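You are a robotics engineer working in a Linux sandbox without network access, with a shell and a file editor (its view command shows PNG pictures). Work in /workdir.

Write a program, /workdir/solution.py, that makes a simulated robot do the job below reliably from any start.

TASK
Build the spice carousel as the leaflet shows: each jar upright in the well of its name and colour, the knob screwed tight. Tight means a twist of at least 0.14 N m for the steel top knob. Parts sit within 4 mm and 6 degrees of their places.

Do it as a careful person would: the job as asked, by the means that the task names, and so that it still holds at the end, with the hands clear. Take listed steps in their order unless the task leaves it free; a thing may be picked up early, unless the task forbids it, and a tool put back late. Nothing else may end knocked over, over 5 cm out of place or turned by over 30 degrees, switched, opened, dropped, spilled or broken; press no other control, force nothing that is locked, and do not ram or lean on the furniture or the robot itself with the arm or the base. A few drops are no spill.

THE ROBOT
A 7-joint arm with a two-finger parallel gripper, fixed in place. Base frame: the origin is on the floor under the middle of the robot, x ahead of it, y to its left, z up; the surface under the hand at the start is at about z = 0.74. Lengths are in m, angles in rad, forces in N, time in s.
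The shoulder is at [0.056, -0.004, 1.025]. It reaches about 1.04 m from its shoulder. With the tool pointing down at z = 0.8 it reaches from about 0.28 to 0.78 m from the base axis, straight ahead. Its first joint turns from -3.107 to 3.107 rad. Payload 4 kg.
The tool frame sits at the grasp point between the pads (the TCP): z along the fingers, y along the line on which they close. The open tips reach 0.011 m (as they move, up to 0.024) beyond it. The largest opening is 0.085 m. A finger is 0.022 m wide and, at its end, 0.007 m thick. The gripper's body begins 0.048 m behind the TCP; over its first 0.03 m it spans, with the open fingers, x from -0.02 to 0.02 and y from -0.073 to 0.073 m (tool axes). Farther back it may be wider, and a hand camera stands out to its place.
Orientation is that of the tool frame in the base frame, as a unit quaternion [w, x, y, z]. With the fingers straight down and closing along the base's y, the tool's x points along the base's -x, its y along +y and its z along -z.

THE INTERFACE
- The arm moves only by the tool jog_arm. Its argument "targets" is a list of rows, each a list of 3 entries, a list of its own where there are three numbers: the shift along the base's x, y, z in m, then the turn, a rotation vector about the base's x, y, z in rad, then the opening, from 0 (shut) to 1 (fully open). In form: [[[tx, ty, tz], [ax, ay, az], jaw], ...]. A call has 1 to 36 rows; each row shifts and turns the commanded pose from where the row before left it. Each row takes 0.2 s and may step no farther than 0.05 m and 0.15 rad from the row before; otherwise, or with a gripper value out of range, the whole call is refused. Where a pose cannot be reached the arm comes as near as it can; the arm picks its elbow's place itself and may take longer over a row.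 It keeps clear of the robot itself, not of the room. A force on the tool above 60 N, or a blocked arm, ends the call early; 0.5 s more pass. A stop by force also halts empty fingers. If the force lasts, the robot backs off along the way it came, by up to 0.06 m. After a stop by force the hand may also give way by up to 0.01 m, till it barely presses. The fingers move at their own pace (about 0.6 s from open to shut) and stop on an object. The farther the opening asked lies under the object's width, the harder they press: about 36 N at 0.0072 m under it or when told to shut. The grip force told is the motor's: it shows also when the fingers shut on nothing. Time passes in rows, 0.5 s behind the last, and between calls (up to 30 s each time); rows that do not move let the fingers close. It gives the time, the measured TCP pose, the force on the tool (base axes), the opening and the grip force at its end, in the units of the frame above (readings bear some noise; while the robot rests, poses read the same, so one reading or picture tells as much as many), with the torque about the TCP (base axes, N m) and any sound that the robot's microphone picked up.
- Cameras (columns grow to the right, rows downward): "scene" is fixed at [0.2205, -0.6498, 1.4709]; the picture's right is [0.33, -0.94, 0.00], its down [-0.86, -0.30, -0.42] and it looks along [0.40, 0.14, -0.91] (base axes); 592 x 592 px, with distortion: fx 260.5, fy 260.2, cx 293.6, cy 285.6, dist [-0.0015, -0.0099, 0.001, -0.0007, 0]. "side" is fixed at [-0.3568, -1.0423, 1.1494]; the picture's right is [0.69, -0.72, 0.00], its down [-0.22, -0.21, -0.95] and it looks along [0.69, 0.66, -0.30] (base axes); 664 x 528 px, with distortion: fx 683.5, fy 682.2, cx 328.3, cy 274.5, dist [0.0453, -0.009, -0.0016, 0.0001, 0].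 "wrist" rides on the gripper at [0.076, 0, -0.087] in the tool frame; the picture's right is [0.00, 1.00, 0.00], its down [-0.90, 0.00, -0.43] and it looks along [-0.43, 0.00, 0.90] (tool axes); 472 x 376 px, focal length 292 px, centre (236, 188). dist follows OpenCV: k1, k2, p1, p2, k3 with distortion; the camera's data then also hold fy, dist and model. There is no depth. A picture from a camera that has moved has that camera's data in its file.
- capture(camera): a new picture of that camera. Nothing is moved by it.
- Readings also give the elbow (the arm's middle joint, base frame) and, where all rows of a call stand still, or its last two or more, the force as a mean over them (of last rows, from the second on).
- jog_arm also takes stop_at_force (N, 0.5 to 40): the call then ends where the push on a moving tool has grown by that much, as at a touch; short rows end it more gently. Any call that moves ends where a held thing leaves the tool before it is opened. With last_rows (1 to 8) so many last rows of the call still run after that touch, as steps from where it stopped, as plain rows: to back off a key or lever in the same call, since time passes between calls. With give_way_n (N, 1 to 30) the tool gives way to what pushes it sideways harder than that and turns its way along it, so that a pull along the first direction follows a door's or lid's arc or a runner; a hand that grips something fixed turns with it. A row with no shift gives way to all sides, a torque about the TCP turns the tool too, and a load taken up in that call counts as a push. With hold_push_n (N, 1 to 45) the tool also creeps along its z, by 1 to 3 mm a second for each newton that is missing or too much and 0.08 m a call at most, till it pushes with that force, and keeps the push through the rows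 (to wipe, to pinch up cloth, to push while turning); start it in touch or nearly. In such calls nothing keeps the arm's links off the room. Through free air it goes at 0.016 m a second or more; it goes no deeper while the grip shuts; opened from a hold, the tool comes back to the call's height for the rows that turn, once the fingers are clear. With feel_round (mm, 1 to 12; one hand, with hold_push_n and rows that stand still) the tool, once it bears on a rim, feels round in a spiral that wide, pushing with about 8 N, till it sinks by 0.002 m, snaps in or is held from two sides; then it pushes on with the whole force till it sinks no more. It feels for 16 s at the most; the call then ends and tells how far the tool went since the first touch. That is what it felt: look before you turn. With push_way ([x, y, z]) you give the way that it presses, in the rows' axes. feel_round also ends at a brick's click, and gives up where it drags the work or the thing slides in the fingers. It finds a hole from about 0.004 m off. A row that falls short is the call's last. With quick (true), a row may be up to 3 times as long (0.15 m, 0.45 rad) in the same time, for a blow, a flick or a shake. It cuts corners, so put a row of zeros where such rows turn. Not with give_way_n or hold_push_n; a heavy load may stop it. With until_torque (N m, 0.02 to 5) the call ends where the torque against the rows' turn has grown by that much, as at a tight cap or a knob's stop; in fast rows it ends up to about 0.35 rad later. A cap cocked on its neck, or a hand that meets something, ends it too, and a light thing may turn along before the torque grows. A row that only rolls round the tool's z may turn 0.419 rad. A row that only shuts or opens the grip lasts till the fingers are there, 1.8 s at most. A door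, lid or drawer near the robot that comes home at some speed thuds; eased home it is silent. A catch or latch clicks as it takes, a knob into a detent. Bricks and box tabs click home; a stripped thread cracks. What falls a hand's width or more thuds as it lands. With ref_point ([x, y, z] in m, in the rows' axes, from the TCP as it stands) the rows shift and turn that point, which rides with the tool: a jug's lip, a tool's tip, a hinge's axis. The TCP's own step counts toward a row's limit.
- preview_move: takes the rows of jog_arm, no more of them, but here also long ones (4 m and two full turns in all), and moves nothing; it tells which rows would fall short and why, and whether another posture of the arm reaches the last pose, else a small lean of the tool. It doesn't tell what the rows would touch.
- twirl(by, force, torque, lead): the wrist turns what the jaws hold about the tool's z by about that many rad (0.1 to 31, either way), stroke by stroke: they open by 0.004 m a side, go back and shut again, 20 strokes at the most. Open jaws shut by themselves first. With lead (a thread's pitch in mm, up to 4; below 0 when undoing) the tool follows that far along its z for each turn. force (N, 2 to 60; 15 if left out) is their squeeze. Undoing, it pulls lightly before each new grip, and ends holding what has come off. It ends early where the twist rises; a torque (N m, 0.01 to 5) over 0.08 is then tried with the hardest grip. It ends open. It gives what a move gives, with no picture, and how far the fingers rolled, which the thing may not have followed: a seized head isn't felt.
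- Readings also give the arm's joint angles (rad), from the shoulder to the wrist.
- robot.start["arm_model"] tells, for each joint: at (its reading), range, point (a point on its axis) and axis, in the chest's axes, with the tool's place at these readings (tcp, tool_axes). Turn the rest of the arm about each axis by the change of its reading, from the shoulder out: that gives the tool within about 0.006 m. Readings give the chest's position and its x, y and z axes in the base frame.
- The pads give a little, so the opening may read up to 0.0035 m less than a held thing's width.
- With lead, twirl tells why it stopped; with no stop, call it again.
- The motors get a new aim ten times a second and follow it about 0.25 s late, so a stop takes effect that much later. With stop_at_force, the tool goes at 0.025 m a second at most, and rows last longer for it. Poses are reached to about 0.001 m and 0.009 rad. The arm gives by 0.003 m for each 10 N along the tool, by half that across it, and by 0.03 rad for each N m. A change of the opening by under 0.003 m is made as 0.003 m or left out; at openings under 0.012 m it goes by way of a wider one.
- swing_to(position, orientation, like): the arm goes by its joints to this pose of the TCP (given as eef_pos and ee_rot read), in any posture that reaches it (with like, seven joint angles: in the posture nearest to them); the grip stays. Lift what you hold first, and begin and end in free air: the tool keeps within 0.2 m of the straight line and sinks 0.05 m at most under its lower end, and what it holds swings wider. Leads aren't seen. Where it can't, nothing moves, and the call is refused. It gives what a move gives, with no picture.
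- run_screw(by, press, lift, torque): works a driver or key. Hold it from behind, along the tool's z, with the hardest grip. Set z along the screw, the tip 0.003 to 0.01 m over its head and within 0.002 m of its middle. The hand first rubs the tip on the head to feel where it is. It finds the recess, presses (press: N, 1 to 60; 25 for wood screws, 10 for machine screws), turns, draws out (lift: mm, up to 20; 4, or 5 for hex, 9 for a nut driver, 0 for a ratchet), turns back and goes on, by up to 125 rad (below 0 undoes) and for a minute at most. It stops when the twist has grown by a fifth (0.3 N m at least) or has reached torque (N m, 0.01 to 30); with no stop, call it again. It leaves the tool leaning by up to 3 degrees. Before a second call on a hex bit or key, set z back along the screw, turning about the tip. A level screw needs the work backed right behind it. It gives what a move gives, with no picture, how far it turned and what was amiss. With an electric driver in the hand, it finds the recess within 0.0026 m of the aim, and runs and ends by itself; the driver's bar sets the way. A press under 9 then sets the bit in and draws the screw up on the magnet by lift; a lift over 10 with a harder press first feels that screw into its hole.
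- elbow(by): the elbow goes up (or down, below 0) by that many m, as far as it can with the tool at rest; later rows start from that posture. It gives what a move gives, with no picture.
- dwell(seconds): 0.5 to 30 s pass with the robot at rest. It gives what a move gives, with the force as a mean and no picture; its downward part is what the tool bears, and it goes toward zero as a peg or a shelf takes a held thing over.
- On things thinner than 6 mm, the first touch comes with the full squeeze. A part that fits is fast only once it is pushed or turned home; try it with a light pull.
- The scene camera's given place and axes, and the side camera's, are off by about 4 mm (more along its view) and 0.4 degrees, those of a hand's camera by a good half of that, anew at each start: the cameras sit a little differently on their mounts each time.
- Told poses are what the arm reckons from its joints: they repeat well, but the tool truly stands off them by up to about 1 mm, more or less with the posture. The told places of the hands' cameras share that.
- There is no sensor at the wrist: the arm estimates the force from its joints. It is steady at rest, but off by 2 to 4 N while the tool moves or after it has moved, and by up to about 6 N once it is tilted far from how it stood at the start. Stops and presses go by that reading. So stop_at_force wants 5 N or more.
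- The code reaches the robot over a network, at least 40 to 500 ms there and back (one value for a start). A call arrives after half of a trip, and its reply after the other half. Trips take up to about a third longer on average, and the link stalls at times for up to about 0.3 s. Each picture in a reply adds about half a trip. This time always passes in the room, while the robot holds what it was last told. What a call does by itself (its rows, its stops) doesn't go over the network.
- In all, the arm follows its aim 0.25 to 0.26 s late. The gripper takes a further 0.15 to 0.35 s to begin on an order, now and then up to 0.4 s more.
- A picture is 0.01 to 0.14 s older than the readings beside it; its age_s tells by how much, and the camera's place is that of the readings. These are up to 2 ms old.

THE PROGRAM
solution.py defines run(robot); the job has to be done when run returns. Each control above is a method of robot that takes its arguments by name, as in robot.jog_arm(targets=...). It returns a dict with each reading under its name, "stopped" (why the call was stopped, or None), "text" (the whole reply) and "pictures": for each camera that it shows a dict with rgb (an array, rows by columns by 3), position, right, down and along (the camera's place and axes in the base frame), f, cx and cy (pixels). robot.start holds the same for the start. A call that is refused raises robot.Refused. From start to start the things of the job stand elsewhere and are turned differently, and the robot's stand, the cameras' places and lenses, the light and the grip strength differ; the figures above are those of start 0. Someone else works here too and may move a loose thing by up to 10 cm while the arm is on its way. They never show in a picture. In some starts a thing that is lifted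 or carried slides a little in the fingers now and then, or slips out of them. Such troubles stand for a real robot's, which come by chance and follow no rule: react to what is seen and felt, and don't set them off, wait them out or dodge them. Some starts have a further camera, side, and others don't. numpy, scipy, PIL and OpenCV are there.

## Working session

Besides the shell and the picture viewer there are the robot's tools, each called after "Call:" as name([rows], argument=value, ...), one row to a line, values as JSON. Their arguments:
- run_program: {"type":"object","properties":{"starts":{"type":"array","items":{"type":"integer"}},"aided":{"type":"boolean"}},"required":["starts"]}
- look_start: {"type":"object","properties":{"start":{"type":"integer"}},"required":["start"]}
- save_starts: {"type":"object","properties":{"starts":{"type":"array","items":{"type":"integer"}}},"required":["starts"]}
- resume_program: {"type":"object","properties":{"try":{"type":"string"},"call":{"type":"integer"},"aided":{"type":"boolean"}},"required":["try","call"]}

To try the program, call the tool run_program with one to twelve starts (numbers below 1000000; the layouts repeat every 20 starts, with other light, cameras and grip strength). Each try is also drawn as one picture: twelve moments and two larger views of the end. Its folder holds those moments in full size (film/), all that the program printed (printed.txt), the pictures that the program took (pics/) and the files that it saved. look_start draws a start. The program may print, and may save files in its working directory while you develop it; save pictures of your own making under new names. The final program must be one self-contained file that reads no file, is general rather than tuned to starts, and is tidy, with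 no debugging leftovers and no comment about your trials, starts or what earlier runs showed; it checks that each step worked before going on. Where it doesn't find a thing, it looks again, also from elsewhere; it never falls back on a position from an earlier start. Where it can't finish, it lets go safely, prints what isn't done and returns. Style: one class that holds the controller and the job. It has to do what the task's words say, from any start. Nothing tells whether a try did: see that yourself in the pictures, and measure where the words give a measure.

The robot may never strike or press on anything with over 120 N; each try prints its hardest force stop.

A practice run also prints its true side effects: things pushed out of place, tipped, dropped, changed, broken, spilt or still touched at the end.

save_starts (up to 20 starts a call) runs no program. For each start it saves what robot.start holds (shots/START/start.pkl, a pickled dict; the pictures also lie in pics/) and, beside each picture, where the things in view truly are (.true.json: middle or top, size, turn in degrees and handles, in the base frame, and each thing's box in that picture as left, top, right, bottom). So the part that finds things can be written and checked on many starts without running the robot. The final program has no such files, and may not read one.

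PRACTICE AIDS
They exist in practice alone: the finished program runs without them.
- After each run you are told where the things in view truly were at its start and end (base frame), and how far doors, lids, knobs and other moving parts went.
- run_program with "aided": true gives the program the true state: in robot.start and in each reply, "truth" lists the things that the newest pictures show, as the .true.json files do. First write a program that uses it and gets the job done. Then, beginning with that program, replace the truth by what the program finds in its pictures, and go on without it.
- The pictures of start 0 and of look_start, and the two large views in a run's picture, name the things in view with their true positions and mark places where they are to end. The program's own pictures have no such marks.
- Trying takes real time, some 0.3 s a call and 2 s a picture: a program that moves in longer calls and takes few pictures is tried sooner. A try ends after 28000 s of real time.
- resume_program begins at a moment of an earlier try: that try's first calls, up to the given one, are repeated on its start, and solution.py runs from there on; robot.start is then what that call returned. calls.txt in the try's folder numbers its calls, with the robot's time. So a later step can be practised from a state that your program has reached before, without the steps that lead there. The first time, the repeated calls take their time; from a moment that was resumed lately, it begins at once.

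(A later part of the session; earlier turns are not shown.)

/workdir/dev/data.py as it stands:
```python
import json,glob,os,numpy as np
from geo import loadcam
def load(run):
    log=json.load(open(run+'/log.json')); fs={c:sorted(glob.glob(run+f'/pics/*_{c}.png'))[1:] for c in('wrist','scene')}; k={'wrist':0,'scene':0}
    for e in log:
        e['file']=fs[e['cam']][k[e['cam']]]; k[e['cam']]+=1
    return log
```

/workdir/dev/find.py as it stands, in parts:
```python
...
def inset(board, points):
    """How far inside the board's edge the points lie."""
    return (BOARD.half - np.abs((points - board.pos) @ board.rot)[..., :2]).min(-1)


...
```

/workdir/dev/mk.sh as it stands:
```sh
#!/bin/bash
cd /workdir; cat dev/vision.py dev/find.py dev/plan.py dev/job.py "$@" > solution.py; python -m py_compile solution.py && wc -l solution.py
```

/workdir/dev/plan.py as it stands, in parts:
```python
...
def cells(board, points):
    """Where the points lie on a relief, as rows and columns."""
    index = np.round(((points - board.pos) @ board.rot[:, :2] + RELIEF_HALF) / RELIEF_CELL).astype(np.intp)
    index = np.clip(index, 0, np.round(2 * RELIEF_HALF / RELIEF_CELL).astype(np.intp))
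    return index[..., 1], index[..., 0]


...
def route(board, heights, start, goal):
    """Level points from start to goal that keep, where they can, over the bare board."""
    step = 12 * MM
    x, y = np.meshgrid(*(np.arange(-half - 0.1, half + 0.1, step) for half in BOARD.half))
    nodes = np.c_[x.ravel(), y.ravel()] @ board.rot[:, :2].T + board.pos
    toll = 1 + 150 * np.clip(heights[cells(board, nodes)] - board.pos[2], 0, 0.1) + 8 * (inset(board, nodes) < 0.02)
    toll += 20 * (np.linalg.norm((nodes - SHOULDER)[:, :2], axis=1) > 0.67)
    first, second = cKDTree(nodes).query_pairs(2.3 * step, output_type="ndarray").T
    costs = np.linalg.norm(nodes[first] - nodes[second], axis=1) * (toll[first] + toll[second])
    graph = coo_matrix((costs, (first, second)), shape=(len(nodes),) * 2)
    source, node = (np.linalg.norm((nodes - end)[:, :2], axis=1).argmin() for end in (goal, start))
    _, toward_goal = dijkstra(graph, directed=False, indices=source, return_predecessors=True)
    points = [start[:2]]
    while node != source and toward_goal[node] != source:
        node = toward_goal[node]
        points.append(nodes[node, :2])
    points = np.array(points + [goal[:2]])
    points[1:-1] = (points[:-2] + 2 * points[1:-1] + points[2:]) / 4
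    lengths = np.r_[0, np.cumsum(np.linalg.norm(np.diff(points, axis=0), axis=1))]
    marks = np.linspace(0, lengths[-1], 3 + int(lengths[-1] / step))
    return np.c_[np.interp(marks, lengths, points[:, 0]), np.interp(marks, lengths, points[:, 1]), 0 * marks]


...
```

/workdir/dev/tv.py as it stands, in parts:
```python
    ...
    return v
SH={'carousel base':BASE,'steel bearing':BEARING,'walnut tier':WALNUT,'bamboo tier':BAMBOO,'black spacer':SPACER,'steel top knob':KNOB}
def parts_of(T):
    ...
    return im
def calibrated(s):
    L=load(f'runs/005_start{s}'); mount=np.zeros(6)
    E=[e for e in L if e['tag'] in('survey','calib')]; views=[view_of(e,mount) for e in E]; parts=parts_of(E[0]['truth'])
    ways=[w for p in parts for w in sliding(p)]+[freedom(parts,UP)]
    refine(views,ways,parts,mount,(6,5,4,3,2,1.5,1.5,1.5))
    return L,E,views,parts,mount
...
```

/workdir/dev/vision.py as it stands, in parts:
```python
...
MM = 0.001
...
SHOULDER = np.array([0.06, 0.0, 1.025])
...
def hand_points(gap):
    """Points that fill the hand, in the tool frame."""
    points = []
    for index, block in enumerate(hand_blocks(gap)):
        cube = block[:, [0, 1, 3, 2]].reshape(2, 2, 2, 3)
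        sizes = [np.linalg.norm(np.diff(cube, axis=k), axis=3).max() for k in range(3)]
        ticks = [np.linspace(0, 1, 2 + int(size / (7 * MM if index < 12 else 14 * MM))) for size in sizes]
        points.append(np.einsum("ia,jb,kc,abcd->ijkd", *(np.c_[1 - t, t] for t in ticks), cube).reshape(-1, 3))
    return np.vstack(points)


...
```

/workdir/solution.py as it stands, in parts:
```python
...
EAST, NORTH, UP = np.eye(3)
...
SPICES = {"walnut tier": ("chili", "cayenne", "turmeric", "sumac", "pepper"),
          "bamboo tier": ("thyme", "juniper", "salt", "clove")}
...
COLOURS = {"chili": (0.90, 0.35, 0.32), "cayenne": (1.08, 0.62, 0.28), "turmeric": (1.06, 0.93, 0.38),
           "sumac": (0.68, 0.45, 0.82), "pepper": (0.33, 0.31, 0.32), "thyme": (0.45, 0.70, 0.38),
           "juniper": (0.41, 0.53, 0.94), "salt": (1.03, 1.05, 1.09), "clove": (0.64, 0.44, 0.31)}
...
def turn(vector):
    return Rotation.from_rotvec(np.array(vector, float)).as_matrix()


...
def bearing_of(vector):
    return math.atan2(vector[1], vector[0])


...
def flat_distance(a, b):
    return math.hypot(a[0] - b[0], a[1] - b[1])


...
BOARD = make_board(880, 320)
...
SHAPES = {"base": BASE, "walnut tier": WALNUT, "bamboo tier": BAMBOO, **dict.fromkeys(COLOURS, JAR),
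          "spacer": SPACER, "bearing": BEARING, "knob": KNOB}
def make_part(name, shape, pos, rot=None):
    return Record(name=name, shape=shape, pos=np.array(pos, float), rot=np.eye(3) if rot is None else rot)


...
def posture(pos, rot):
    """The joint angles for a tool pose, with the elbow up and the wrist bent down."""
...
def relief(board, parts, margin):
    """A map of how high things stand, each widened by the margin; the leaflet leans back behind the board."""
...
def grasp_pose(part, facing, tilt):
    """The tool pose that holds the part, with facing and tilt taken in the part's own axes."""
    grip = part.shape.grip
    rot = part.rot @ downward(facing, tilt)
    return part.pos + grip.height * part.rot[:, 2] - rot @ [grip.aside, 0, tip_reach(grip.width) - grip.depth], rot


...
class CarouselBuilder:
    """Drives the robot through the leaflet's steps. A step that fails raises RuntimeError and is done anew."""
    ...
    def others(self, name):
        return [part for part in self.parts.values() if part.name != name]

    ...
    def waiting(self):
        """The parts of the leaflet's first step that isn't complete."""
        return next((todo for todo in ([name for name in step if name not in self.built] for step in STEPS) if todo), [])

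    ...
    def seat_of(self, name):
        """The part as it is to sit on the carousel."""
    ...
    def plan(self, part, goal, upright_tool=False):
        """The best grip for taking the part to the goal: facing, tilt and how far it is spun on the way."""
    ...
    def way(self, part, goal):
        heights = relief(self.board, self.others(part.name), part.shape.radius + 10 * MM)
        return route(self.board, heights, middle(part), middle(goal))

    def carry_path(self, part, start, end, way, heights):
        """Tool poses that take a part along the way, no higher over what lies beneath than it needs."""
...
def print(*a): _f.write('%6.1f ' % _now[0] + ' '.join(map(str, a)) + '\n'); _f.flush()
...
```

```bash
cd /workdir; cat > dev/lib.py <<'EOF'
import sys,time,pickle,json; sys.path.insert(0,'/workdir/dev')
exec(compile(''.join(open(f'/workdir/dev/{n}.py').read() for n in ('vision','find','plan','job')),'/workdir/solution.py','exec'))
from data import load; from geo import loadcam; from sheet import sheet
np.set_printoptions(suppress=True,precision=4,linewidth=180)
_t=open('/workdir/dev/tv.py').read(); exec(_t[_t.index('def q2R'):_t.index('def calibrated')])
TN = {'base': 'carousel base', 'bearing': 'steel bearing', 'spacer': 'black spacer', 'knob': 'steel top knob','walnut tier':'walnut tier','bamboo tier':'bamboo tier', **{n: n + ' jar' for n in COLOURS}}
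def start_of(s): return pickle.load(open(f'/workdir/shots/{s}/start.pkl','rb'))
def truth_job(s):
    """a job whose world is the true one of the layout"""
    st=start_of(s); j=CarouselBuilder(Record(start=st,Refused=KeyboardInterrupt)); T={}
    for c in ('scene','side','wrist'):
        for t in json.load(open(f'/workdir/shots/{s}/pics/000_{c}.true.json'))['things']: T[t['name']]=t
    for n,tn in TN.items():
        t=T[tn]; p=j.parts[n]=make_part(n,SHAPES[n],[*t['centre'][:2],0.752],turn(UP*np.radians(t['yaw']-90)))
        if n in SPICES: p.wells=dict(zip(SPICES[n],p.shape.wells))
    R=turn(UP*np.radians(T['carousel base']['yaw']+180)); j.board=make_part('board',BOARD,j.parts['base'].pos+R@[0,0.04,0],R)
    return j
EOF
cat > dev/t5.py <<'EOF'
from lib import *
for s in map(int,sys.argv[1:]):
    j=truth_job(s); out=[]; t0=time.time()
    im=np.full((400,1000,3),255,np.uint8)
    def px(p): l=(p-j.board.pos)@j.board.rot; return (int(500-l[0]*1000),int(200+l[1]*1000))
    cv2.rectangle(im,(60,40),(940,360),(0,0,0))
    for p in j.parts.values(): cv2.circle(im,px(p.pos),int(p.shape.radius*1000),(150,150,150))
    while j.waiting():
        n=min(j.waiting(),key=lambda n:flat_distance(j.parts[n].pos,j.parts['base'].pos)); p=j.parts[n]; g=j.seat_of(n)
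        pl=j.plan(p,g,n=='knob')
        if pl is None: out.append(n[:4]+' NONE')
        else:
            a=grasp_pose(p,pl.facing,pl.tilt); b=grasp_pose(g,pl.facing+bearing_of(pl.spin[:,0]),pl.tilt)
            path=j.carry_path(p,a,b,j.way(p,g),relief(j.board,j.others(n),0.009))
            for q,_ in path: cv2.circle(im,px(q),2,(0,0,int(np.clip((q[2]-a[0][2])*2000,0,255))),-1)
            for q in (a,b): cv2.line(im,px(q[0]),px(q[0]+0.03*q[1][:,0]),(255,0,0))
            out.append('%s t%.2f q7 %.1f>%.1f q5 %.1f>%.1f h%d'%(n[:4],pl.tilt,posture(*a)[6],posture(*b)[6],posture(*a)[4],posture(*b)[4],1000*(max(q[2] for q,_ in path)-a[0][2])))
        p.pos,p.rot=g.pos,g.rot; j.built.append(n)
    print(s,round(time.time()-t0),' | '.join(out)); cv2.imwrite('v/a.png',im)
EOF
dev/mk.sh; python dev/t5.py 0
```

```text
1230 solution.py
0 6 bear t0.87 q7 -2.6>-2.3 q5 0.6>0.8 h172 | waln t0.60 q7 -2.2>-2.1 q5 0.6>0.7 h172 | pepp t0.00 q7 -0.7>-0.3 q5 -0.0>-0.0 h56 | chil t0.20 q7 -0.1>0.4 q5 0.0>-0.1 h56 | caye t0.00 q7 -0.2>0.6 q5 -0.0>-0.0 h56 | turm t0.00 q7 -0.4>0.3 q5 -0.0>-0.0 h56 | suma t0.00 q7 -0.4>0.2 q5 -0.0>-0.0 h56 | spac t0.00 q7 0.1>0.0 q5 -0.0>-0.0 h172 | bamb t0.00 q7 0.2>-0.1 q5 -0.0>-0.0 h172 | thym t0.20 q7 0.2>-0.3 q5 -0.0>0.1 h140 | clov t0.00 q7 0.2>-0.3 q5 -0.0>-0.0 h140 | salt t0.20 q7 0.4>-0.3 q5 -0.1>0.1 h140 | juni t0.00 q7 0.2>-0.3 q5 -0.0>-0.0 h140 | knob t0.00 q7 0.1>-0.2 q5 -0.0>-0.0 h189
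```

View /workdir/v/a.png

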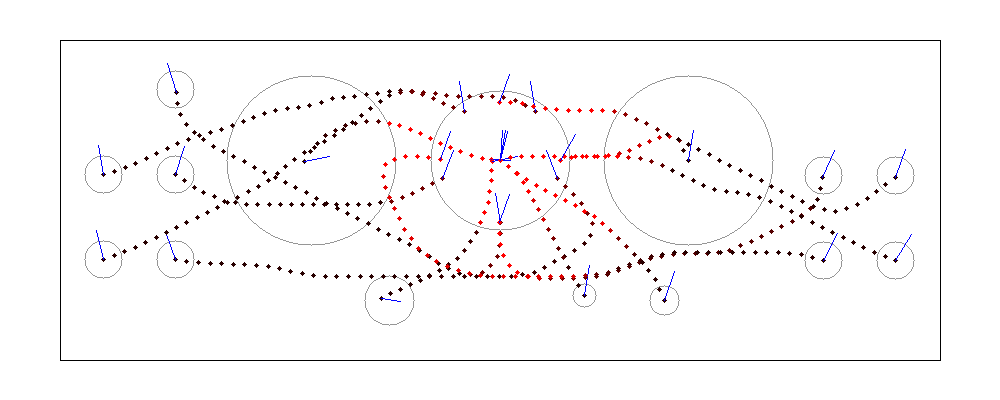

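```bash
cd /workdir; for s in 1 3 13 16; do echo == $s; grep -B4 -A1 LOST runs/005_start$s/out.txt | cut -c1-260; done
```

```text
== 1
== 3
   truth [0.417, -0.282, 0.93] 0 exp [ 0.4175 -0.2824  0.9255]
STOP stopped in row 6: the held thing left the tool; the commanded pose is now the measured one
carried 56.9 [0.4352, -0.4511, 0.9484] F [-0.1, -0.1, -0.8] gap 0.0392 0.1 stopped in row 6: the held thing left the tool; the commanded pose is now the measured one {'heard': 'thud', 'stopped in row 6': 'the held thing left the tool; the commanded pose is now
   truth [0.437, -0.422, 0.77] 0 exp [ 0.4411 -0.4573  0.9245]
LOST steel bearing
{'name': 'steel bearing', 'centre': [0.437, -0.422, 0.77], 'size': [0.052, 0.052, 0.009], 'yaw': -173.0, 'tilt': 0, 'foot_top_z': [0.766, 0.775]}
--
STOP stopped in row 10: the held thing left the tool; the commanded pose is now the measured one
SHORT [ 0.38904252 -0.48694961  0.9802    ] [ 0.4605 -0.3699  0.9812]
carried 145.1 [0.4605, -0.3699, 0.9812] F [-0.8, -0.7, 0.0] gap 0.0281 0.0 stopped in row 10: the held thing left the tool; the commanded pose is now the measured one {'heard': 'thud', 'stopped in row 10': 'the held thing left the tool; the commanded pose is n
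   truth [0.482, -0.335, 0.781] 0 exp [ 0.461  -0.3695  0.921 ]
LOST cayenne jar
{'name': 'cayenne jar', 'centre': [0.482, -0.335, 0.781], 'size': [0.04, 0.04, 0.058], 'yaw': -175.0, 'tilt': 0, 'foot_top_z': [0.752, 0.81]}
== 13
STOP stopped in row 8: the held thing left the tool; the commanded pose is now the measured one
SHORT [ 0.39641031 -0.4797957   0.9801    ] [ 0.4924 -0.3175  0.9791]
carried 163.7 [0.4924, -0.3175, 0.9791] F [-0.8, 0.6, -0.4] gap 0.0281 0.0 stopped in row 8: the held thing left the tool; the commanded pose is now the measured one {'heard': 'thud', 'stopped in row 8': 'the held thing left the tool; the commanded pose is now
   truth [0.514, -0.282, 0.781] 0 exp [ 0.4924 -0.3181  0.919 ]
LOST cayenne jar
{'name': 'cayenne jar', 'centre': [0.514, -0.282, 0.781], 'size': [0.04, 0.04, 0.058], 'yaw': -157.0, 'tilt': 0, 'foot_top_z': [0.752, 0.81]}
== 16
```

```bash
cd /workdir; for s in 1 16; do echo == $s; tail -7 runs/005_start$s/out.txt | cut -c1-260; done; python - <<'EOF'
s=open('/workdir/dev/plan.py').read()
old=s[s.index("    toll = 1 + 150"):s.index("    graph = coo")]
new='''    first, second = cKDTree(nodes).query_pairs(2.3 * step, output_type="ndarray").T
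    probes = np.linspace(nodes[first], nodes[second], 7)
    tolls = (1 + 150 * np.clip(heights[cells(board, probes)] - board.pos[2], 0, 0.1) + 8 * (inset(board, probes) < 0.02)
             + 20 * (np.linalg.norm((probes - SHOULDER)[..., :2], axis=2) > 0.67))
    costs = np.linalg.norm(nodes[first] - nodes[second], axis=1) * (tolls[1:] + tolls[:-1]).mean(0)
'''
open('/workdir/dev/plan.py','w').write(s.replace(old,new))
EOF
dev/mk.sh; (python dev/t5.py 1 2 3 4 5 6 7 8 9 > /tmp/a.txt & python dev/t5.py 10 11 12 13 14 15 16 17 18 19 > /tmp/b.txt; wait); cat /tmp/a.txt /tmp/b.txt | sed -E 's/ q7 [^|]* h/ h/g'
```

```text
== 1
SHORT [ 0.47724674 -0.39802392  0.9805    ] [ 0.6317 -0.246   0.9795]
SHORT [ 0.47724674 -0.39802392  0.8555    ] [ 0.6199 -0.2481  0.9719]
  down to 0.7950: 0.9114 283.1 [0.6199, -0.2481, 0.9719] F [-0.6, -0.3, 1.3] gap 0.0399 39.7  {'out of reach, approached as far as the arm can': 'row 1 (row 1: joint 6, 7 at its end (1 is at the shoulder); short by 0.003 m and 0.017 rad)'}
STOP FSTOP
  down to 0.7740: 0.7535 331.9 [0.4269, -0.3066, 0.8137] F [-0.7, 1.3, 2.2] gap 0.0399 40.2 FSTOP
open 333.6 [0.4269, -0.3066, 0.8136] F [-0.4, 0.9, 1.3] gap 0.0525 0.0  {'mean force': [-0.41, 0.98, 1.37]}
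  ==> pepper jar [0.43, -0.301, 0.781] [0.752, 0.81] 0 -96.0 base [0.451, -0.451, 0.829]
== 16
SHORT [ 0.43919183 -0.34279342  0.8455    ] [ 0.5703 -0.2548  0.9634]
  down to 0.7860: 0.9039 294.6 [0.5703, -0.2548, 0.9634] F [-0.1, -0.9, 1.7] gap 0.04 35.0  {'out of reach, approached as far as the arm can': 'row 1 (row 1: joint 6, 7 at its end (1 is at the shoulder); short by 0.003 m and 0.035 rad)'}
SHORT [ 0.43919183 -0.34279342  0.8245    ] [ 0.4002 -0.2286  0.8628]
  down to 0.7650: 0.8035 342.5 [0.4002, -0.2286, 0.8628] F [1.0, -1.8, -0.6] gap 0.04 35.2  
open 344.2 [0.4002, -0.2286, 0.8628] F [1.1, -1.8, -0.1] gap 0.0524 0.1  {'mean force': [1.03, -1.76, -0.22]}
SHORT [ 0.4002 -0.2286  0.96  ] [ 0.3993 -0.226   0.9275]
  ==> pepper jar [0.442, -0.267, 0.772] [0.744, 0.8] 90 -133.0 base [0.413, -0.397, 0.829]
1231 solution.py
1 8 bear t0.87 h172 | waln t0.60 h172 | pepp t0.00 h56 | chil t0.20 h56 | caye t0.00 h62 | turm t0.20 h56 | suma t0.00 h56 | spac t0.00 h172 | bamb t0.00 h172 | thym t0.20 h140 | clov t0.00 h140 | salt t0.20 h140 | juni t0.00 h140 | knob t0.00 h189
2 7 bear t0.87 h172 | waln t0.60 h172 | pepp t0.00 h56 | chil t0.20 h56 | caye t0.00 h56 | turm t0.20 h56 | suma t0.00 h56 | spac t0.00 h172 | bamb t0.00 h172 | thym t0.20 h140 | clov t0.00 h140 | salt t0.20 h140 | juni t0.00 h140 | knob t0.00 h189
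3 7 bear t0.87 h172 | waln t0.60 h172 | pepp t0.00 h56 | chil t0.20 h56 | caye t0.00 h56 | turm t0.00 h56 | suma t0.00 h56 | spac t0.00 h172 | bamb t0.00 h172 | thym t0.20 h140 | clov t0.00 h140 | salt t0.20 h140 | juni t0.20 h140 | knob t0.00 h189
4 8 bear t0.87 h172 | waln t0.60 h172 | pepp t0.00 h56 | chil t0.20 h56 | caye t0.00 h62 | turm t0.00 h56 | suma t0.00 h56 | spac t0.00 h172 | bamb t0.00 h172 | thym t0.00 h140 | clov t0.00 h140 | salt t0.20 h140 | juni t0.00 h140 | knob t0.00 h189
5 8 bear t0.87 h172 | waln t0.60 h172 | pepp t0.00 h56 | chil t0.20 h56 | caye t0.00 h62 | turm t0.20 h56 | suma t0.00 h56 | spac t0.00 h172 | bamb t0.00 h172 | thym t0.20 h140 | clov t0.00 h140 | salt t0.20 h140 | juni t0.00 h140 | knob t0.00 h189
6 8 bear t0.87 h172 | waln t0.60 h172 | pepp t0.00 h56 | chil t0.20 h56 | caye t0.00 h56 | turm t0.20 h56 | suma t0.00 h56 | spac t0.00 h172 | bamb t0.00 h172 | thym t0.00 h140 | clov t0.00 h140 | salt t0.20 h140 | juni t0.00 h140 | knob t0.00 h189
7 8 bear t0.87 h172 | waln t0.60 h172 | pepp t0.00 h56 | chil t0.20 h56 | caye t0.00 h56 | turm t0.00 h56 | suma t0.00 h56 | spac t0.00 h172 | bamb t0.00 h172 | thym t0.20 h140 | clov t0.00 h140 | salt t0.20 h140 | juni t0.00 h140 | knob t0.00 h189
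8 8 bear t0.87 h172 | waln t0.60 h172 | pepp t0.00 h56 | chil t0.20 h56 | caye t0.00 h62 | turm t0.20 h56 | suma t0.00 h56 | spac t0.00 h172 | bamb t0.00 h172 | thym t0.00 h140 | clov t0.00 h140 | salt t0.20 h140 | juni t0.00 h140 | knob t0.00 h189
9 7 bear t0.87 h172 | waln t0.60 h172 | pepp t0.00 h56 | chil t0.20 h56 | caye t0.00 h56 | turm t0.20 h56 | suma t0.00 h56 | spac t0.00 h172 | bamb t0.00 h172 | thym t0.20 h140 | clov t0.00 h140 | salt t0.20 h140 | juni t0.00 h140 | knob t0.00 h189
10 8 bear t0.87 h172 | waln t0.60 h172 | pepp t0.00 h56 | chil t0.20 h56 | caye t0.00 h62 | turm t0.00 h56 | suma t0.00 h56 | spac t0.00 h172 | bamb t0.00 h172 | thym t0.00 h140 | clov t0.00 h140 | salt t0.20 h140 | juni t0.00 h140 | knob t0.00 h189
11 7 bear t0.87 h172 | waln t0.60 h172 | pepp t0.00 h56 | chil t0.20 h56 | caye t0.00 h56 | turm t0.00 h56 | suma t0.00 h56 | spac t0.00 h172 | bamb t0.00 h172 | thym t0.00 h140 | clov t0.00 h140 | salt t0.20 h140 | juni t0.00 h140 | knob t0.00 h189
12 7 bear t0.87 h172 | waln t0.60 h172 | pepp t0.00 h56 | chil t0.20 h56 | caye t0.00 h62 | turm t0.00 h56 | suma t0.00 h56 | spac t0.00 h172 | bamb t0.00 h172 | thym t0.20 h140 | clov t0.00 h140 | salt t0.20 h140 | juni t0.20 h140 | knob t0.00 h189
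13 7 bear t0.87 h172 | waln t0.60 h172 | pepp t0.00 h56 | chil t0.20 h56 | caye t0.00 h56 | turm t0.00 h56 | suma t0.00 h56 | spac t0.00 h172 | bamb t0.00 h172 | thym t0.20 h140 | clov t0.00 h140 | salt t0.20 h140 | juni t0.00 h140 | knob t0.00 h189
14 8 bear t0.87 h172 | waln t0.60 h172 | pepp t0.00 h56 | chil t0.20 h56 | caye t0.00 h62 | turm t0.00 h56 | suma t0.00 h56 | spac t0.00 h172 | bamb t0.00 h172 | thym t0.20 h140 | clov t0.00 h140 | salt t0.20 h140 | juni t0.00 h140 | knob t0.00 h189
15 8 bear t0.87 h172 | waln t0.60 h172 | pepp t0.00 h56 | chil t0.20 h56 | caye t0.00 h62 | turm t0.00 h56 | suma t0.00 h56 | spac t0.00 h172 | bamb t0.00 h172 | thym t0.00 h140 | clov t0.00 h140 | salt t0.20 h140 | juni t0.00 h140 | knob t0.00 h189
16 7 bear t0.87 h172 | waln t0.60 h172 | pepp t0.00 h56 | chil t0.20 h56 | caye t0.00 h62 | turm t0.00 h56 | suma t0.00 h56 | spac t0.00 h172 | bamb t0.00 h172 | thym t0.20 h140 | clov t0.00 h140 | salt t0.20 h140 | juni t0.00 h140 | knob t0.00 h189
17 8 bear t0.87 h172 | waln t0.60 h172 | pepp t0.00 h56 | chil t0.20 h56 | caye t0.00 h62 | turm t0.00 h56 | suma t0.00 h56 | spac t0.00 h172 | bamb t0.00 h172 | thym t0.00 h140 | clov t0.00 h140 | salt t0.20 h140 | juni t0.00 h140 | knob t0.00 h189
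18 7 bear t0.87 h172 | waln t0.60 h172 | pepp t0.00 h56 | chil t0.20 h56 | caye t0.00 h56 | turm t0.20 h56 | suma t0.00 h56 | spac t0.00 h172 | bamb t0.00 h172 | thym t0.00 h140 | clov t0.00 h140 | salt t0.20 h140 | juni t0.00 h140 | knob t0.00 h189
19 7 bear t0.87 h172 | waln t0.60 h172 | pepp t0.00 h56 | chil t0.20 h56 | caye t0.00 h62 | turm t0.20 h56 | suma t0.00 h56 | spac t0.00 h172 | bamb t0.00 h172 | thym t0.00 h140 | clov t0.00 h140 | salt t0.20 h140 | juni t0.00 h140 | knob t0.00 h189
```

```bash
cd /workdir; python - <<'EOF'
s=open('dev/vision.py').read()
s=s.replace('''    """Points that fill the hand, in the tool frame."""''','''    """Points that fill the hand, in the tool frame, with a margin round all but the fingers."""''')
s=s.replace('''reshape(2, 2, 2, 3)
''','''reshape(2, 2, 2, 3)
        cube = cube + 4 * MM * (index >= 8) * np.sign(cube - cube.mean((0, 1, 2)))
''')
open('dev/vision.py','w').write(s)
EOF
dev/mk.sh dev/dbg.py; python dev/t5.py 0 5 | cut -c1-200
```

```text
1290 solution.py
0 8 bear t0.87 q7 -2.6>-2.3 q5 0.6>0.8 h172 | waln t0.87 q7 2.4>2.3 q5 -1.3>-0.9 h172 | pepp t0.00 q7 -0.7>-0.3 q5 -0.0>-0.0 h56 | chil t0.20 q7 -0.1>0.4 q5 0.0>-0.1 h56 | caye t0.00 q7 -0.2>0.6 q5 -0
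5 7 bear t0.87 q7 -2.6>-2.3 q5 0.6>0.8 h172 | waln t0.87 q7 -2.3>-2.4 q5 1.0>1.3 h172 | pepp t0.00 q7 -0.7>-0.4 q5 -0.0>-0.0 h56 | chil t0.20 q7 -0.1>0.4 q5 0.0>-0.1 h56 | caye t0.00 q7 -0.2>0.5 q5 -0
```

Call:
run_program(starts=[3,16], aided=true)

```text
start 3: the program ran to its end; ended at 843 s after 427 calls; force stops 0; side effects: none; picture: runs/007_start3/film.png
truly, at the start (base frame, m): carousel base middle [0.442, -0.458, 0.829], turned -134.0 degrees; steel bearing middle [0.417, -0.282, 0.756], turned -134.0 degrees; chili jar middle [0.716, -0.272, 0.781], turned -148.0 degrees; cayenne jar middle [0.593, -0.155, 0.781], turned -125.0 degrees; turmeric jar middle [0.704, -0.161, 0.781], turned -114.0 degrees; sumac jar middle [0.643, -0.103, 0.781], turned -140.0 degrees; pepper jar middle [0.655, -0.213, 0.781], turned -131.0 degrees; walnut tier middle [0.572, -0.322, 0.768], turned -134.0 degrees; thyme jar middle [0.207, -0.682, 0.781], turned -148.0 degrees; juniper jar middle [0.096, -0.675, 0.781], turned -125.0 degrees; salt jar middle [0.157, -0.734, 0.781], turned -114.0 degrees; clove jar middle [0.146, -0.623, 0.781], turned -140.0 degrees; bamboo tier middle [0.312, -0.594, 0.768], turned -134.0 degrees; black spacer middle [0.285, -0.426, 0.778], turned -134.0 degrees; steel top knob middle [0.227, -0.481, 0.776], turned -134.0 degrees
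truly, at the end (base frame, m): carousel base middle [0.442, -0.458, 0.829], turned -134.0 degrees; steel bearing middle [0.442, -0.459, 0.77], turned -116.0 degrees; chili jar middle [0.399, -0.417, 0.808], turned -145.0 degrees; cayenne jar middle [0.39, -0.487, 0.808], turned -122.0 degrees; turmeric jar middle [0.453, -0.518, 0.808], turned -107.0 degrees; sumac jar middle [0.501, -0.466, 0.808], turned -137.0 degrees; pepper jar middle [0.468, -0.404, 0.808], turned -145.0 degrees; walnut tier middle [0.442, -0.458, 0.791], turned -133.0 degrees; thyme jar middle [0.4, -0.427, 0.89], turned -163.0 degrees; juniper jar middle [0.096, -0.675, 0.781], turned -125.0 degrees; salt jar middle [0.157, -0.734, 0.781], turned -114.0 degrees; clove jar middle [0.482, -0.413, 0.891], turned -140.0 degrees; bamboo tier middle [0.442, -0.458, 0.875], turned -133.0 degrees; black spacer middle [0.442, -0.458, 0.833], turned -134.0 degrees; steel top knob middle [0.227, -0.481, 0.776], turned -134.0 degrees

start 16: the program ran to its end; ended at 1007 s after 425 calls; force stops 0; side effects: none; picture: runs/007_start16/film.png
truly, at the start (base frame, m): carousel base middle [0.441, -0.447, 0.829], turned -134.0 degrees; steel bearing middle [0.418, -0.271, 0.756], turned -134.0 degrees; chili jar middle [0.718, -0.265, 0.781], turned -148.0 degrees; cayenne jar middle [0.596, -0.146, 0.781], turned -125.0 degrees; turmeric jar middle [0.708, -0.154, 0.781], turned -114.0 degrees; sumac jar middle [0.647, -0.095, 0.781], turned -140.0 degrees; pepper jar middle [0.657, -0.205, 0.781], turned -131.0 degrees; walnut tier middle [0.573, -0.313, 0.768], turned -134.0 degrees; thyme jar middle [0.204, -0.668, 0.781], turned -148.0 degrees; juniper jar middle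 [0.093, -0.66, 0.781], turned -125.0 degrees; salt jar middle [0.153, -0.72, 0.781], turned -114.0 degrees; clove jar middle [0.143, -0.609, 0.781], turned -140.0 degrees; bamboo tier middle [0.31, -0.582, 0.768], turned -134.0 degrees; black spacer middle [0.285, -0.414, 0.778], turned -134.0 degrees; steel top knob middle [0.226, -0.467, 0.776], turned -134.0 degrees; wide grey board middle [0.413, -0.419, 0.746], turned -134.0 degrees
truly, at the end (base frame, m): carousel base middle [0.441, -0.448, 0.829], turned -134.0 degrees; steel bearing middle [0.442, -0.448, 0.77], turned -134.0 degrees; chili jar middle [0.4, -0.406, 0.808], turned -148.0 degrees; cayenne jar middle [0.388, -0.475, 0.808], turned -124.0 degrees; turmeric jar middle [0.451, -0.507, 0.808], turned -113.0 degrees; sumac jar middle [0.5, -0.458, 0.808], turned -139.0 degrees; pepper jar middle [0.468, -0.395, 0.808], turned -140.0 degrees; walnut tier middle [0.441, -0.448, 0.791], turned -135.0 degrees; thyme jar middle [0.4, -0.405, 0.892], turned -143.0 degrees; juniper jar middle [0.399, -0.489, 0.892], turned -121.0 degrees; salt jar middle [0.484, -0.49, 0.892], turned -109.0 degrees; clove jar middle [0.484, -0.404, 0.892], turned -134.0 degrees; bamboo tier middle [0.442, -0.447, 0.875], turned -135.0 degrees; black spacer middle [0.442, -0.448, 0.833], turned -135.0 degrees; steel top knob middle [0.441, -0.448, 0.917], turned -129.0 degrees
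```

```bash
cd /workdir; cut -c1-250 runs/007_start16/out.txt | head -150
```

```text
  12.3     swing_to [0.4485, -0.16, 1.0444] F [0.0, -1.3, 0.1] gap 0.0853   
  21.2   search 1 missing ['chili', 'cayenne', 'turmeric', 'sumac', 'pepper', 'thyme', 'juniper', 'salt', 'clove', 'spacer', 'bearing', 'knob'] (4.8s)
  37.5     swing_to [0.3244, -0.3259, 1.0453] F [0.8, -1.2, 0.1] gap 0.0853   
  47.3     swing_to [0.4133, -0.2272, 1.045] F [0.1, -1.3, -0.5] gap 0.0853   
  58.4     swing_to [0.2245, -0.3866, 1.0449] F [0.5, -1.6, 1.2] gap 0.0853   
  62.4   calibrate [ 0.1  0.3 -2.5 -0.1  4.4  4.6] level 0.7531 (0.7s)
  62.4   search 1 missing [] (12.0s)
  62.4   calibrate [ 0.1  0.3 -2.5  0.   4.4  4.8] level 0.7531 (2.2s)
  62.4   fit_carousel True 0.88/1664 err[ 0.7 -1.2  0.6] tilt 0/0 (0.2s)
  62.4   confirm missing [] built 1 base0.88/1664 bamb0.79/4046 waln0.78/4681 chil0.94/152 suma0.92/92 juni0.90/91 caye0.89/145 spac0.89/357 pepp0.88/148 clov0.87/142 turm0.86/98 thym0.85/139 knob0.78/459 salt0.77/98 bear0.77/447 (3.3s)
  62.4   survey ok (24.8s)
  62.4 INSTALL bearing
  62.4   plan bearing (3.84, 0.87, 0.0) (0.2s)
  89.8   refit bearing True 0.85/67 err[ 1.2 -0.9  1.6] tilt 0/0 (0.0s)
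  91.4   refit bearing False 0.32/115 err[20.6  6.4  0.6] tilt 0/0 (0.0s)
  91.4 Setback: the bearing isn't where it was
 100.9     swing_to [0.4311, -0.1971, 1.0451] F [-0.3, -1.4, 0.6] gap 0.0853   
 115.0   fit_carousel True 0.88/609 err[ 0.7 -1.2  0.6] tilt 0/0 (0.1s)
 115.0   confirm missing ['bearing'] built 1 base0.88/609 bamb0.80/2052 waln0.77/2393 chil0.91/153 suma0.91/92 juni0.88/91 caye0.89/131 spac0.90/124 pepp0.87/138 clov0.88/131 turm0.86/97 thym0.83/137 knob0.81/246 salt0.79/97 (2.0s)
 115.0   survey ok (4.2s)
 115.0 INSTALL bearing
 115.0   plan bearing (3.84, 0.87, 0.0) (0.3s)
 124.1   refit bearing True 0.82/67 err[ 0.7 -0.7  1.6] tilt 0/0 (0.0s)
 125.9   refit bearing True 0.86/116 err[ 0.3 -0.5  1.6] tilt 0/0 (0.0s)
 134.2   pick gap 0.0516 q [ 0.42  1.51  1.38  1.64 -0.64  1.18 -1.5 ] nominal [-0.25  1.01  0.    1.61  0.72  1.22 -2.7 ] (0.1s)
 135.4   refit_held 0.74/131 off [-11.8   0.   21.9] err[0.2 0.5 1.1] tilt 0/0 (0.1s)
 142.0   carry q [-0.02  1.31  1.51  1.01 -0.47  1.5  -1.4 ] nominal [-0.47  0.97  0.    0.98  0.78  1.61 -2.11] (0.1s)
 142.0   refit_held 0.59/130 off [-11.8   0.   21.9] err[0.6 0.2 0.7] tilt 0/0 (0.1s)
 142.0   fit_carousel True 0.60/16 err[ 0.7 -0.8  0.6] tilt 0/0 (0.0s)
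 155.3     jog_arm [0.4489, -0.4422, 0.7902] F [-1.3, -1.2, 1.9] gap 0.0516 stopped in row 18: the force on the tool changed by as much   
 155.3   lower short -0.1 (0.0s)
 159.9   fit_carousel True 0.91/191 err[ 0.9 -0.1  0.6] tilt 0/0 (0.0s)
 159.9   refit bearing True 0.82/59 err[ 1.3 -0.5  1.6] tilt 0/0 (0.0s)
 159.9 INSTALL walnut tier
 159.9   plan walnut tier (0.52, 0.87, 0.0) (0.4s)
 165.5     swing_to [0.3551, -0.2987, 1.0452] F [0.4, -1.8, -0.7] gap 0.0853   
 169.9   refit walnut tier True 0.78/814 err[ 0.1 -0.7  0.8] tilt 0/0 yaw -134.0 (0.0s)
 171.4   refit walnut tier True 0.81/1018 err[ 0.  -0.9  0.8] tilt 0/0 yaw -134.0 (0.1s)
 180.0   pick gap 0.0297 q [-1.38  1.12 -0.7   1.67 -0.64  0.41  2.03] nominal [-0.96  0.97  0.    1.68 -1.38  0.86  2.49] (0.2s)
 181.2   refit_held 0.75/737 off [-19.   -0.   29.4] err[ 0.4 -0.1  0.8] tilt 0/0 yaw -134.0 (0.3s)
 188.3   carry q [-1.59  0.85 -0.56  1.34 -0.52  1.09  1.83] nominal [-1.3   0.77  0.    1.36 -0.91  1.29  2.07] (0.3s)
 188.3   refit_held 0.70/744 off [-19.   -0.   29.4] err[ 0.2 -0.8  0.4] tilt 0/0 yaw -135.0 (0.3s)
 201.2     jog_arm [0.432, -0.4517, 0.809] F [1.2, -2.5, 1.5] gap 0.0297 stopped in row 15: the force on the tool changed by as much   
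 201.2   lower short -0.6 (0.0s)
 206.3   fit_carousel True 0.78/836 err[ 0.4 -0.7  1.1] tilt 0/0 yaw -134.0 (0.1s)
 206.3   refit walnut tier True 0.78/836 err[ 0.4 -0.7  1.1] tilt 0/0 yaw -134.0 (0.1s)
 206.3 INSTALL pepper
 206.3   plan pepper (5.24, 0, 0.0) (0.7s)
 210.9   refit pepper True 0.94/57 err[0.8 0.1 1.1] tilt 0/0 (0.0s)
 212.4   refit pepper True 0.88/89 err[0.9 0.8 1.1] tilt 0/0 (0.0s)
 220.9   pick gap 0.04 q [-0.03  1.05  0.72  1.07 -0.65  1.23 -0.36] nominal [-0.33  0.98  0.    1.05  0.    1.11 -0.72] (0.1s)
 222.1   refit_held 0.64/85 off [-1.   0.  60.1] err[-0.2  0.6  1. ] tilt 0/0 (0.0s)
 228.7   carry q [-0.39  0.86  0.76  1.31 -0.59  1.2  -0.  ] nominal [-0.77  0.77  0.    1.29 -0.    1.08 -0.42] (0.1s)
 228.7   refit_held 0.79/87 off [-1.   0.  60.1] err[-0.2 -0.2  0.7] tilt 1/1 (0.0s)
 228.7   fit_carousel True 0.79/965 err[-0.3 -0.2  1.1] tilt 0/0 yaw -134.0 (0.1s)
 233.9     jog_arm [0.4686, -0.3949, 0.84] F [0.1, -2.2, 2.5] gap 0.04 stopped in row 17: the force on the tool changed by as much   
 233.9   lower short 0.2 (0.0s)
 238.2   fit_carousel True 0.83/802 err[ 0.4 -0.7  1.1] tilt 0/0 yaw -135.0 (0.1s)
 238.2   refit pepper True 0.91/45 err[ 0.3 -0.5  1.2] tilt 0/0 (0.0s)
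 238.2 INSTALL chili
 238.2   plan chili (5.76, 0.2, 0.17) (0.5s)
 241.8     swing_to [0.3629, -0.2909, 1.0452] F [1.7, -2.1, 0.3] gap 0.0853   
 244.8   refit chili True 0.95/51 err[ 0.  -0.3  1.1] tilt 0/0 (0.0s)
 246.2   refit chili True 0.86/81 err[-0.4  0.   1.1] tilt 0/0 (0.0s)
 254.6   pick gap 0.0397 q [-0.39  1.02 -0.05  0.96  0.09  0.96 -0.19] nominal [-0.37  1.02  0.    0.97  0.04  0.96 -0.17] (0.1s)
 255.8   refit_held 0.39/78 off [-10.2  -0.   59.3] err[-0.7  0.3  1.7] tilt 0/0 (0.0s)
 265.4   carry q [-1.07  0.6  -0.22  1.68  0.07  0.69  0.35] nominal [-0.92  0.58  0.    1.69 -0.13  0.69  0.51] (0.1s)
 265.4   refit_held 0.42/78 off [-10.2  -0.   59.3] err[0.  0.3 1.3] tilt 0/0 (0.0s)
 265.4   fit_carousel True 0.78/840 err[ 1.  -0.5  1.1] tilt 0/0 yaw -135.0 (0.1s)
 271.2     jog_arm [0.3978, -0.4047, 0.84] F [0.3, -2.1, 1.8] gap 0.0397 stopped in row 20: the force on the tool changed by as much   
 271.2   lower short -0.3 (0.0s)
 275.7   fit_carousel True 0.82/712 err[ 0.5 -0.8  1.1] tilt 0/0 yaw -135.0 (0.1s)
 275.7   refit chili True 0.94/40 err[ 0.7 -1.7  1.4] tilt 0/0 (0.0s)
 275.7 INSTALL cayenne
 275.7   plan cayenne (5.93, 0, 0.17) (0.7s)
 279.5   refit cayenne True 0.90/57 err[ 0.9 -0.8  1.1] tilt 0/0 (0.0s)
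 280.9   refit cayenne True 0.92/89 err[ 0.8 -0.6  1.1] tilt 0/0 (0.0s)
 289.3   pick gap 0.0397 q [-0.38  0.83 -0.2   1.41  0.19  0.92 -0.22] nominal [-0.27  0.81  0.    1.41  0.    0.91 -0.08] (0.1s)
 290.5   refit_held 0.83/86 off [-0.3 -0.  60.6] err[ 0.6 -0.2  1.1] tilt 0/0 (0.0s)
 301.2   carry q [-1.1   0.81 -0.26  1.25  0.21  1.11  0.5 ] nominal [-0.97  0.79  0.    1.26  0.    1.1   0.64] (0.1s)
 301.2   refit_held 0.53/85 off [-0.3 -0.  60.6] err[ 0.6 -0.2  1.1] tilt 0/0 (0.0s)
 301.2   fit_carousel True 0.74/771 err[ 0.7 -0.8  1.1] tilt 0/0 yaw -135.0 (0.1s)
 306.9     jog_arm [0.3882, -0.4755, 0.8405] F [1.5, -2.4, 2.6] gap 0.0397 stopped in row 19: the force on the tool changed by as much   
 306.9   lower short 0.0 (0.0s)
 311.7   fit_carousel True 0.77/615 err[ 1.1 -0.6  1.1] tilt 0/0 yaw -135.0 (0.1s)
 311.7   refit cayenne True 0.94/45 err[ 1.2 -0.3  1. ] tilt 0/0 (0.0s)
 311.7 INSTALL turmeric
 311.7   plan turmeric (5.76, 0, 0.17) (0.6s)
 316.0   refit turmeric True 0.91/57 err[ 0.2 -1.1  1.1] tilt 0/0 (0.0s)
 317.6   refit turmeric True 0.95/89 err[-0.1 -0.6  1.1] tilt 0/0 (0.0s)
 326.5   pick gap 0.0397 q [-0.29  1.08 -0.17  0.82  0.16  1.25 -0.36] nominal [-0.23  1.07  0.    0.83  0.    1.24 -0.29] (0.1s)
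 327.7   refit_held 0.95/85 off [-0.4 -0.  60.8] err[ 1.  -0.4  1.2] tilt 0/0 (0.0s)
 337.9   carry q [-1.    0.96 -0.22  0.91  0.19  1.29  0.32] nominal [-0.92  0.95  0.    0.92 -0.    1.28  0.42] (0.1s)
 337.9   refit_held 0.82/85 off [-0.4 -0.  60.8] err[ 1.4 -0.9  1.7] tilt 1/0 (0.0s)
 337.9   fit_carousel True 0.76/513 err[ 0.8 -0.4  1.1] tilt 0/0 yaw -135.0 (0.1s)
 344.0     jog_arm [0.4528, -0.5071, 0.8409] F [-0.2, -0.8, 1.0] gap 0.0397 stopped in row 19: the force on the tool changed by as much   
 344.0   lower short 0.0 (0.0s)
 348.7   fit_carousel True 0.74/503 err[ 1.  -0.6  1.1] tilt 0/0 yaw -135.0 (0.1s)
 348.7   refit turmeric True 0.97/46 err[ 0.1 -0.7  1.2] tilt 0/0 (0.0s)
 348.7 INSTALL sumac
 348.7   plan sumac (5.76, 0, 0.17) (0.7s)
 353.1   refit sumac True 0.94/57 err[0.3 0.2 1.1] tilt 0/0 (0.0s)
 354.6   refit sumac True 0.93/89 err[0.5 0.1 1.1] tilt 0/0 (0.0s)
 363.3   pick gap 0.04 q [-0.27  0.91 -0.21  1.22  0.18  1.03 -0.48] nominal [-0.16  0.9   0.    1.22 -0.01  1.03 -0.35] (0.1s)
 364.5   refit_held 0.60/87 off [ 0.6  0.  59.9] err[ 0.6 -0.2  1.7] tilt 0/0 (0.0s)
 374.0   carry q [-0.9   0.96 -0.24  0.93  0.21  1.29  0.19] nominal [-0.8   0.94  0.    0.93  0.    1.28  0.3 ] (0.1s)
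 374.0   refit_held 0.65/86 off [ 0.6  0.  59.9] err[1.3 0.1 1.1] tilt 1/0 (0.0s)
 374.0   fit_carousel True 0.76/279 err[ 1.  -0.2  1.1] tilt 0/0 yaw -135.0 (0.1s)
 379.8     jog_arm [0.5011, -0.4581, 0.84] F [1.5, -0.9, 2.4] gap 0.04 stopped in row 20: the force on the tool changed by as much   
 379.8   lower short -0.1 (0.0s)
 384.6   fit_carousel True 0.70/384 err[ 0.8 -0.5  1.1] tilt 0/0 yaw -135.0 (0.1s)
 384.6   refit sumac True 0.93/47 err[ 1.  -0.4  1.2] tilt 0/0 (0.0s)
 384.6 INSTALL spacer
 384.6   plan spacer (5.24, 0, 0.0) (0.7s)
 387.7   refit spacer True 0.91/54 err[ 0.6 -0.5  1.1] tilt 0/0 (0.0s)
 389.2   refit spacer True 0.92/85 err[ 1.  -0.4  1.1] tilt 0/0 (0.0s)
 398.2   pick gap 0.024 q [-1.14  0.67 -0.1   1.73  0.09  0.74 -0.06] nominal [-1.07  0.67  0.    1.73  0.    0.74  0.02] (0.1s)
 399.4   refit_held 0.88/79 off [-0.2 -0.  60.5] err[ 0.2 -0.5  1.2] tilt 0/0 (0.0s)
 406.6   carry q [-0.92  0.73 -0.12  0.99  0.08  1.43 -0.23] nominal [-0.87  0.72  0.    0.99  0.    1.43 -0.18] (0.1s)
 406.6   refit_held 0.72/78 off [-0.2 -0.  60.5] err[ 0.2 -1.   0.6] tilt 0/0 (0.0s)
 406.6   fit_carousel True 0.76/369 err[ 1.  -0.4  1.1] tilt 0/0 yaw -135.0 (0.1s)
 418.3     jog_arm [0.4423, -0.4492, 0.8684] F [0.8, -1.5, 2.4] gap 0.024 stopped in row 10: the force on the tool changed by as much   
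 418.3   lower short -0.2 (0.0s)
 423.0   fit_carousel True 0.75/407 err[ 1.  -0.4  1.1] tilt 0/0 yaw -135.0 (0.1s)
 423.0   refit spacer True 0.68/53 err[ 1.9 -1.8  1.1] tilt 0/0 (0.0s)
 423.0 INSTALL bamboo tier
 423.0   plan bamboo tier (6.11, 0, 0.0) (0.4s)
 425.8   refit bamboo tier True 0.83/742 err[-0.4 -0.5  0.8] tilt 0/0 yaw -134.0 (0.0s)
 428.1   refit bamboo tier True 0.83/1080 err[ 0.2 -0.2  0.8] tilt 0/0 yaw -134.0 (0.1s)
 437.2   pick gap 0.0297 q [-1.21  1.01 -0.1   1.05  0.1   1.08  0.16] nominal [-1.16  1.01  0.    1.06  0.    1.08  0.22] (0.2s)
 438.4   refit_held 0.63/1067 off [ 0.3  0.  38.3] err[ 1.1 -0.5  0.7] tilt 0/0 yaw -134.0 (0.3s)
 445.3   carry q [-0.93  0.74 -0.12  1.04  0.08  1.37 -0.13] nominal [-0.87  0.73  0.    1.05 -0.    1.37 -0.07] (0.4s)
 445.3   refit_held 0.71/1064 off [ 0.3  0.  38.3] err[-0.1 -0.4  1.3] tilt 0/0 yaw -134.0 (0.3s)
 454.2     jog_arm [0.4422, -0.4484, 0.8981] F [0.6, -0.7, 2.9] gap 0.0297 stopped in row 34: the force on the tool changed by as much   
 454.2   lower short -0.3 (0.0s)
 458.9   fit_carousel True 0.85/1045 err[ 0.1 -0.6  1.1] tilt 0/0 yaw -134.0 (0.2s)
 458.9   refit bamboo tier True 0.85/1045 err[ 0.1 -0.6  1.1] tilt 0/0 yaw -134.0 (0.1s)
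 458.9 INSTALL thyme
 458.9   plan thyme (5.06, 0.2, 0.87) (0.5s)
 462.7   refit thyme True 0.89/51 err[ 0.2 -0.9  1.1] tilt 0/0 (0.0s)
 464.3   refit thyme True 0.87/81 err[ 0.  -0.6  1.1] tilt 0/0 (0.0s)
 472.7   pick gap 0.0392 q [-1.4   0.96 -0.05  1.12  0.01  0.87  0.15] nominal [-1.37  0.96  0.    1.12 -0.05  0.87  0.18] (0.1s)
 473.9   refit_held 0.73/77 off [-9.3  0.  59. ] err[ 0.1 -0.5  0.7] tilt 1/0 (0.1s)
 484.9   carry q [-0.85  0.46 -0.    1.6   0.07  0.88 -0.3 ] nominal [-0.85  0.46  0.    1.6   0.06  0.88 -0.31] (0.2s)
 484.9   refit_held 0.69/76 off [-9.3  0.  59. ] err[0.3 0.1 1.6] tilt 0/0 (0.0s)
 484.9   fit_carousel True 0.80/843 err[-0.2 -0.4  1.1] tilt 0/0 yaw -134.0 (0.2s)
 490.8     jog_arm [0.3971, -0.4043, 0.9227] F [-1.1, -2.1, 2.9] gap 0.0392 stopped in row 19: the force on the tool changed by as much   
 490.8   lower short -1.2 (0.0s)
 495.3   fit_carousel True 0.80/785 err[ 0.5 -0.2  1.1] tilt 2/2 yaw -134.0 (0.1s)
 495.3   refit thyme True 0.87/60 err[ 0.6 -0.8  1.1] tilt 2/2 (0.0s)
```

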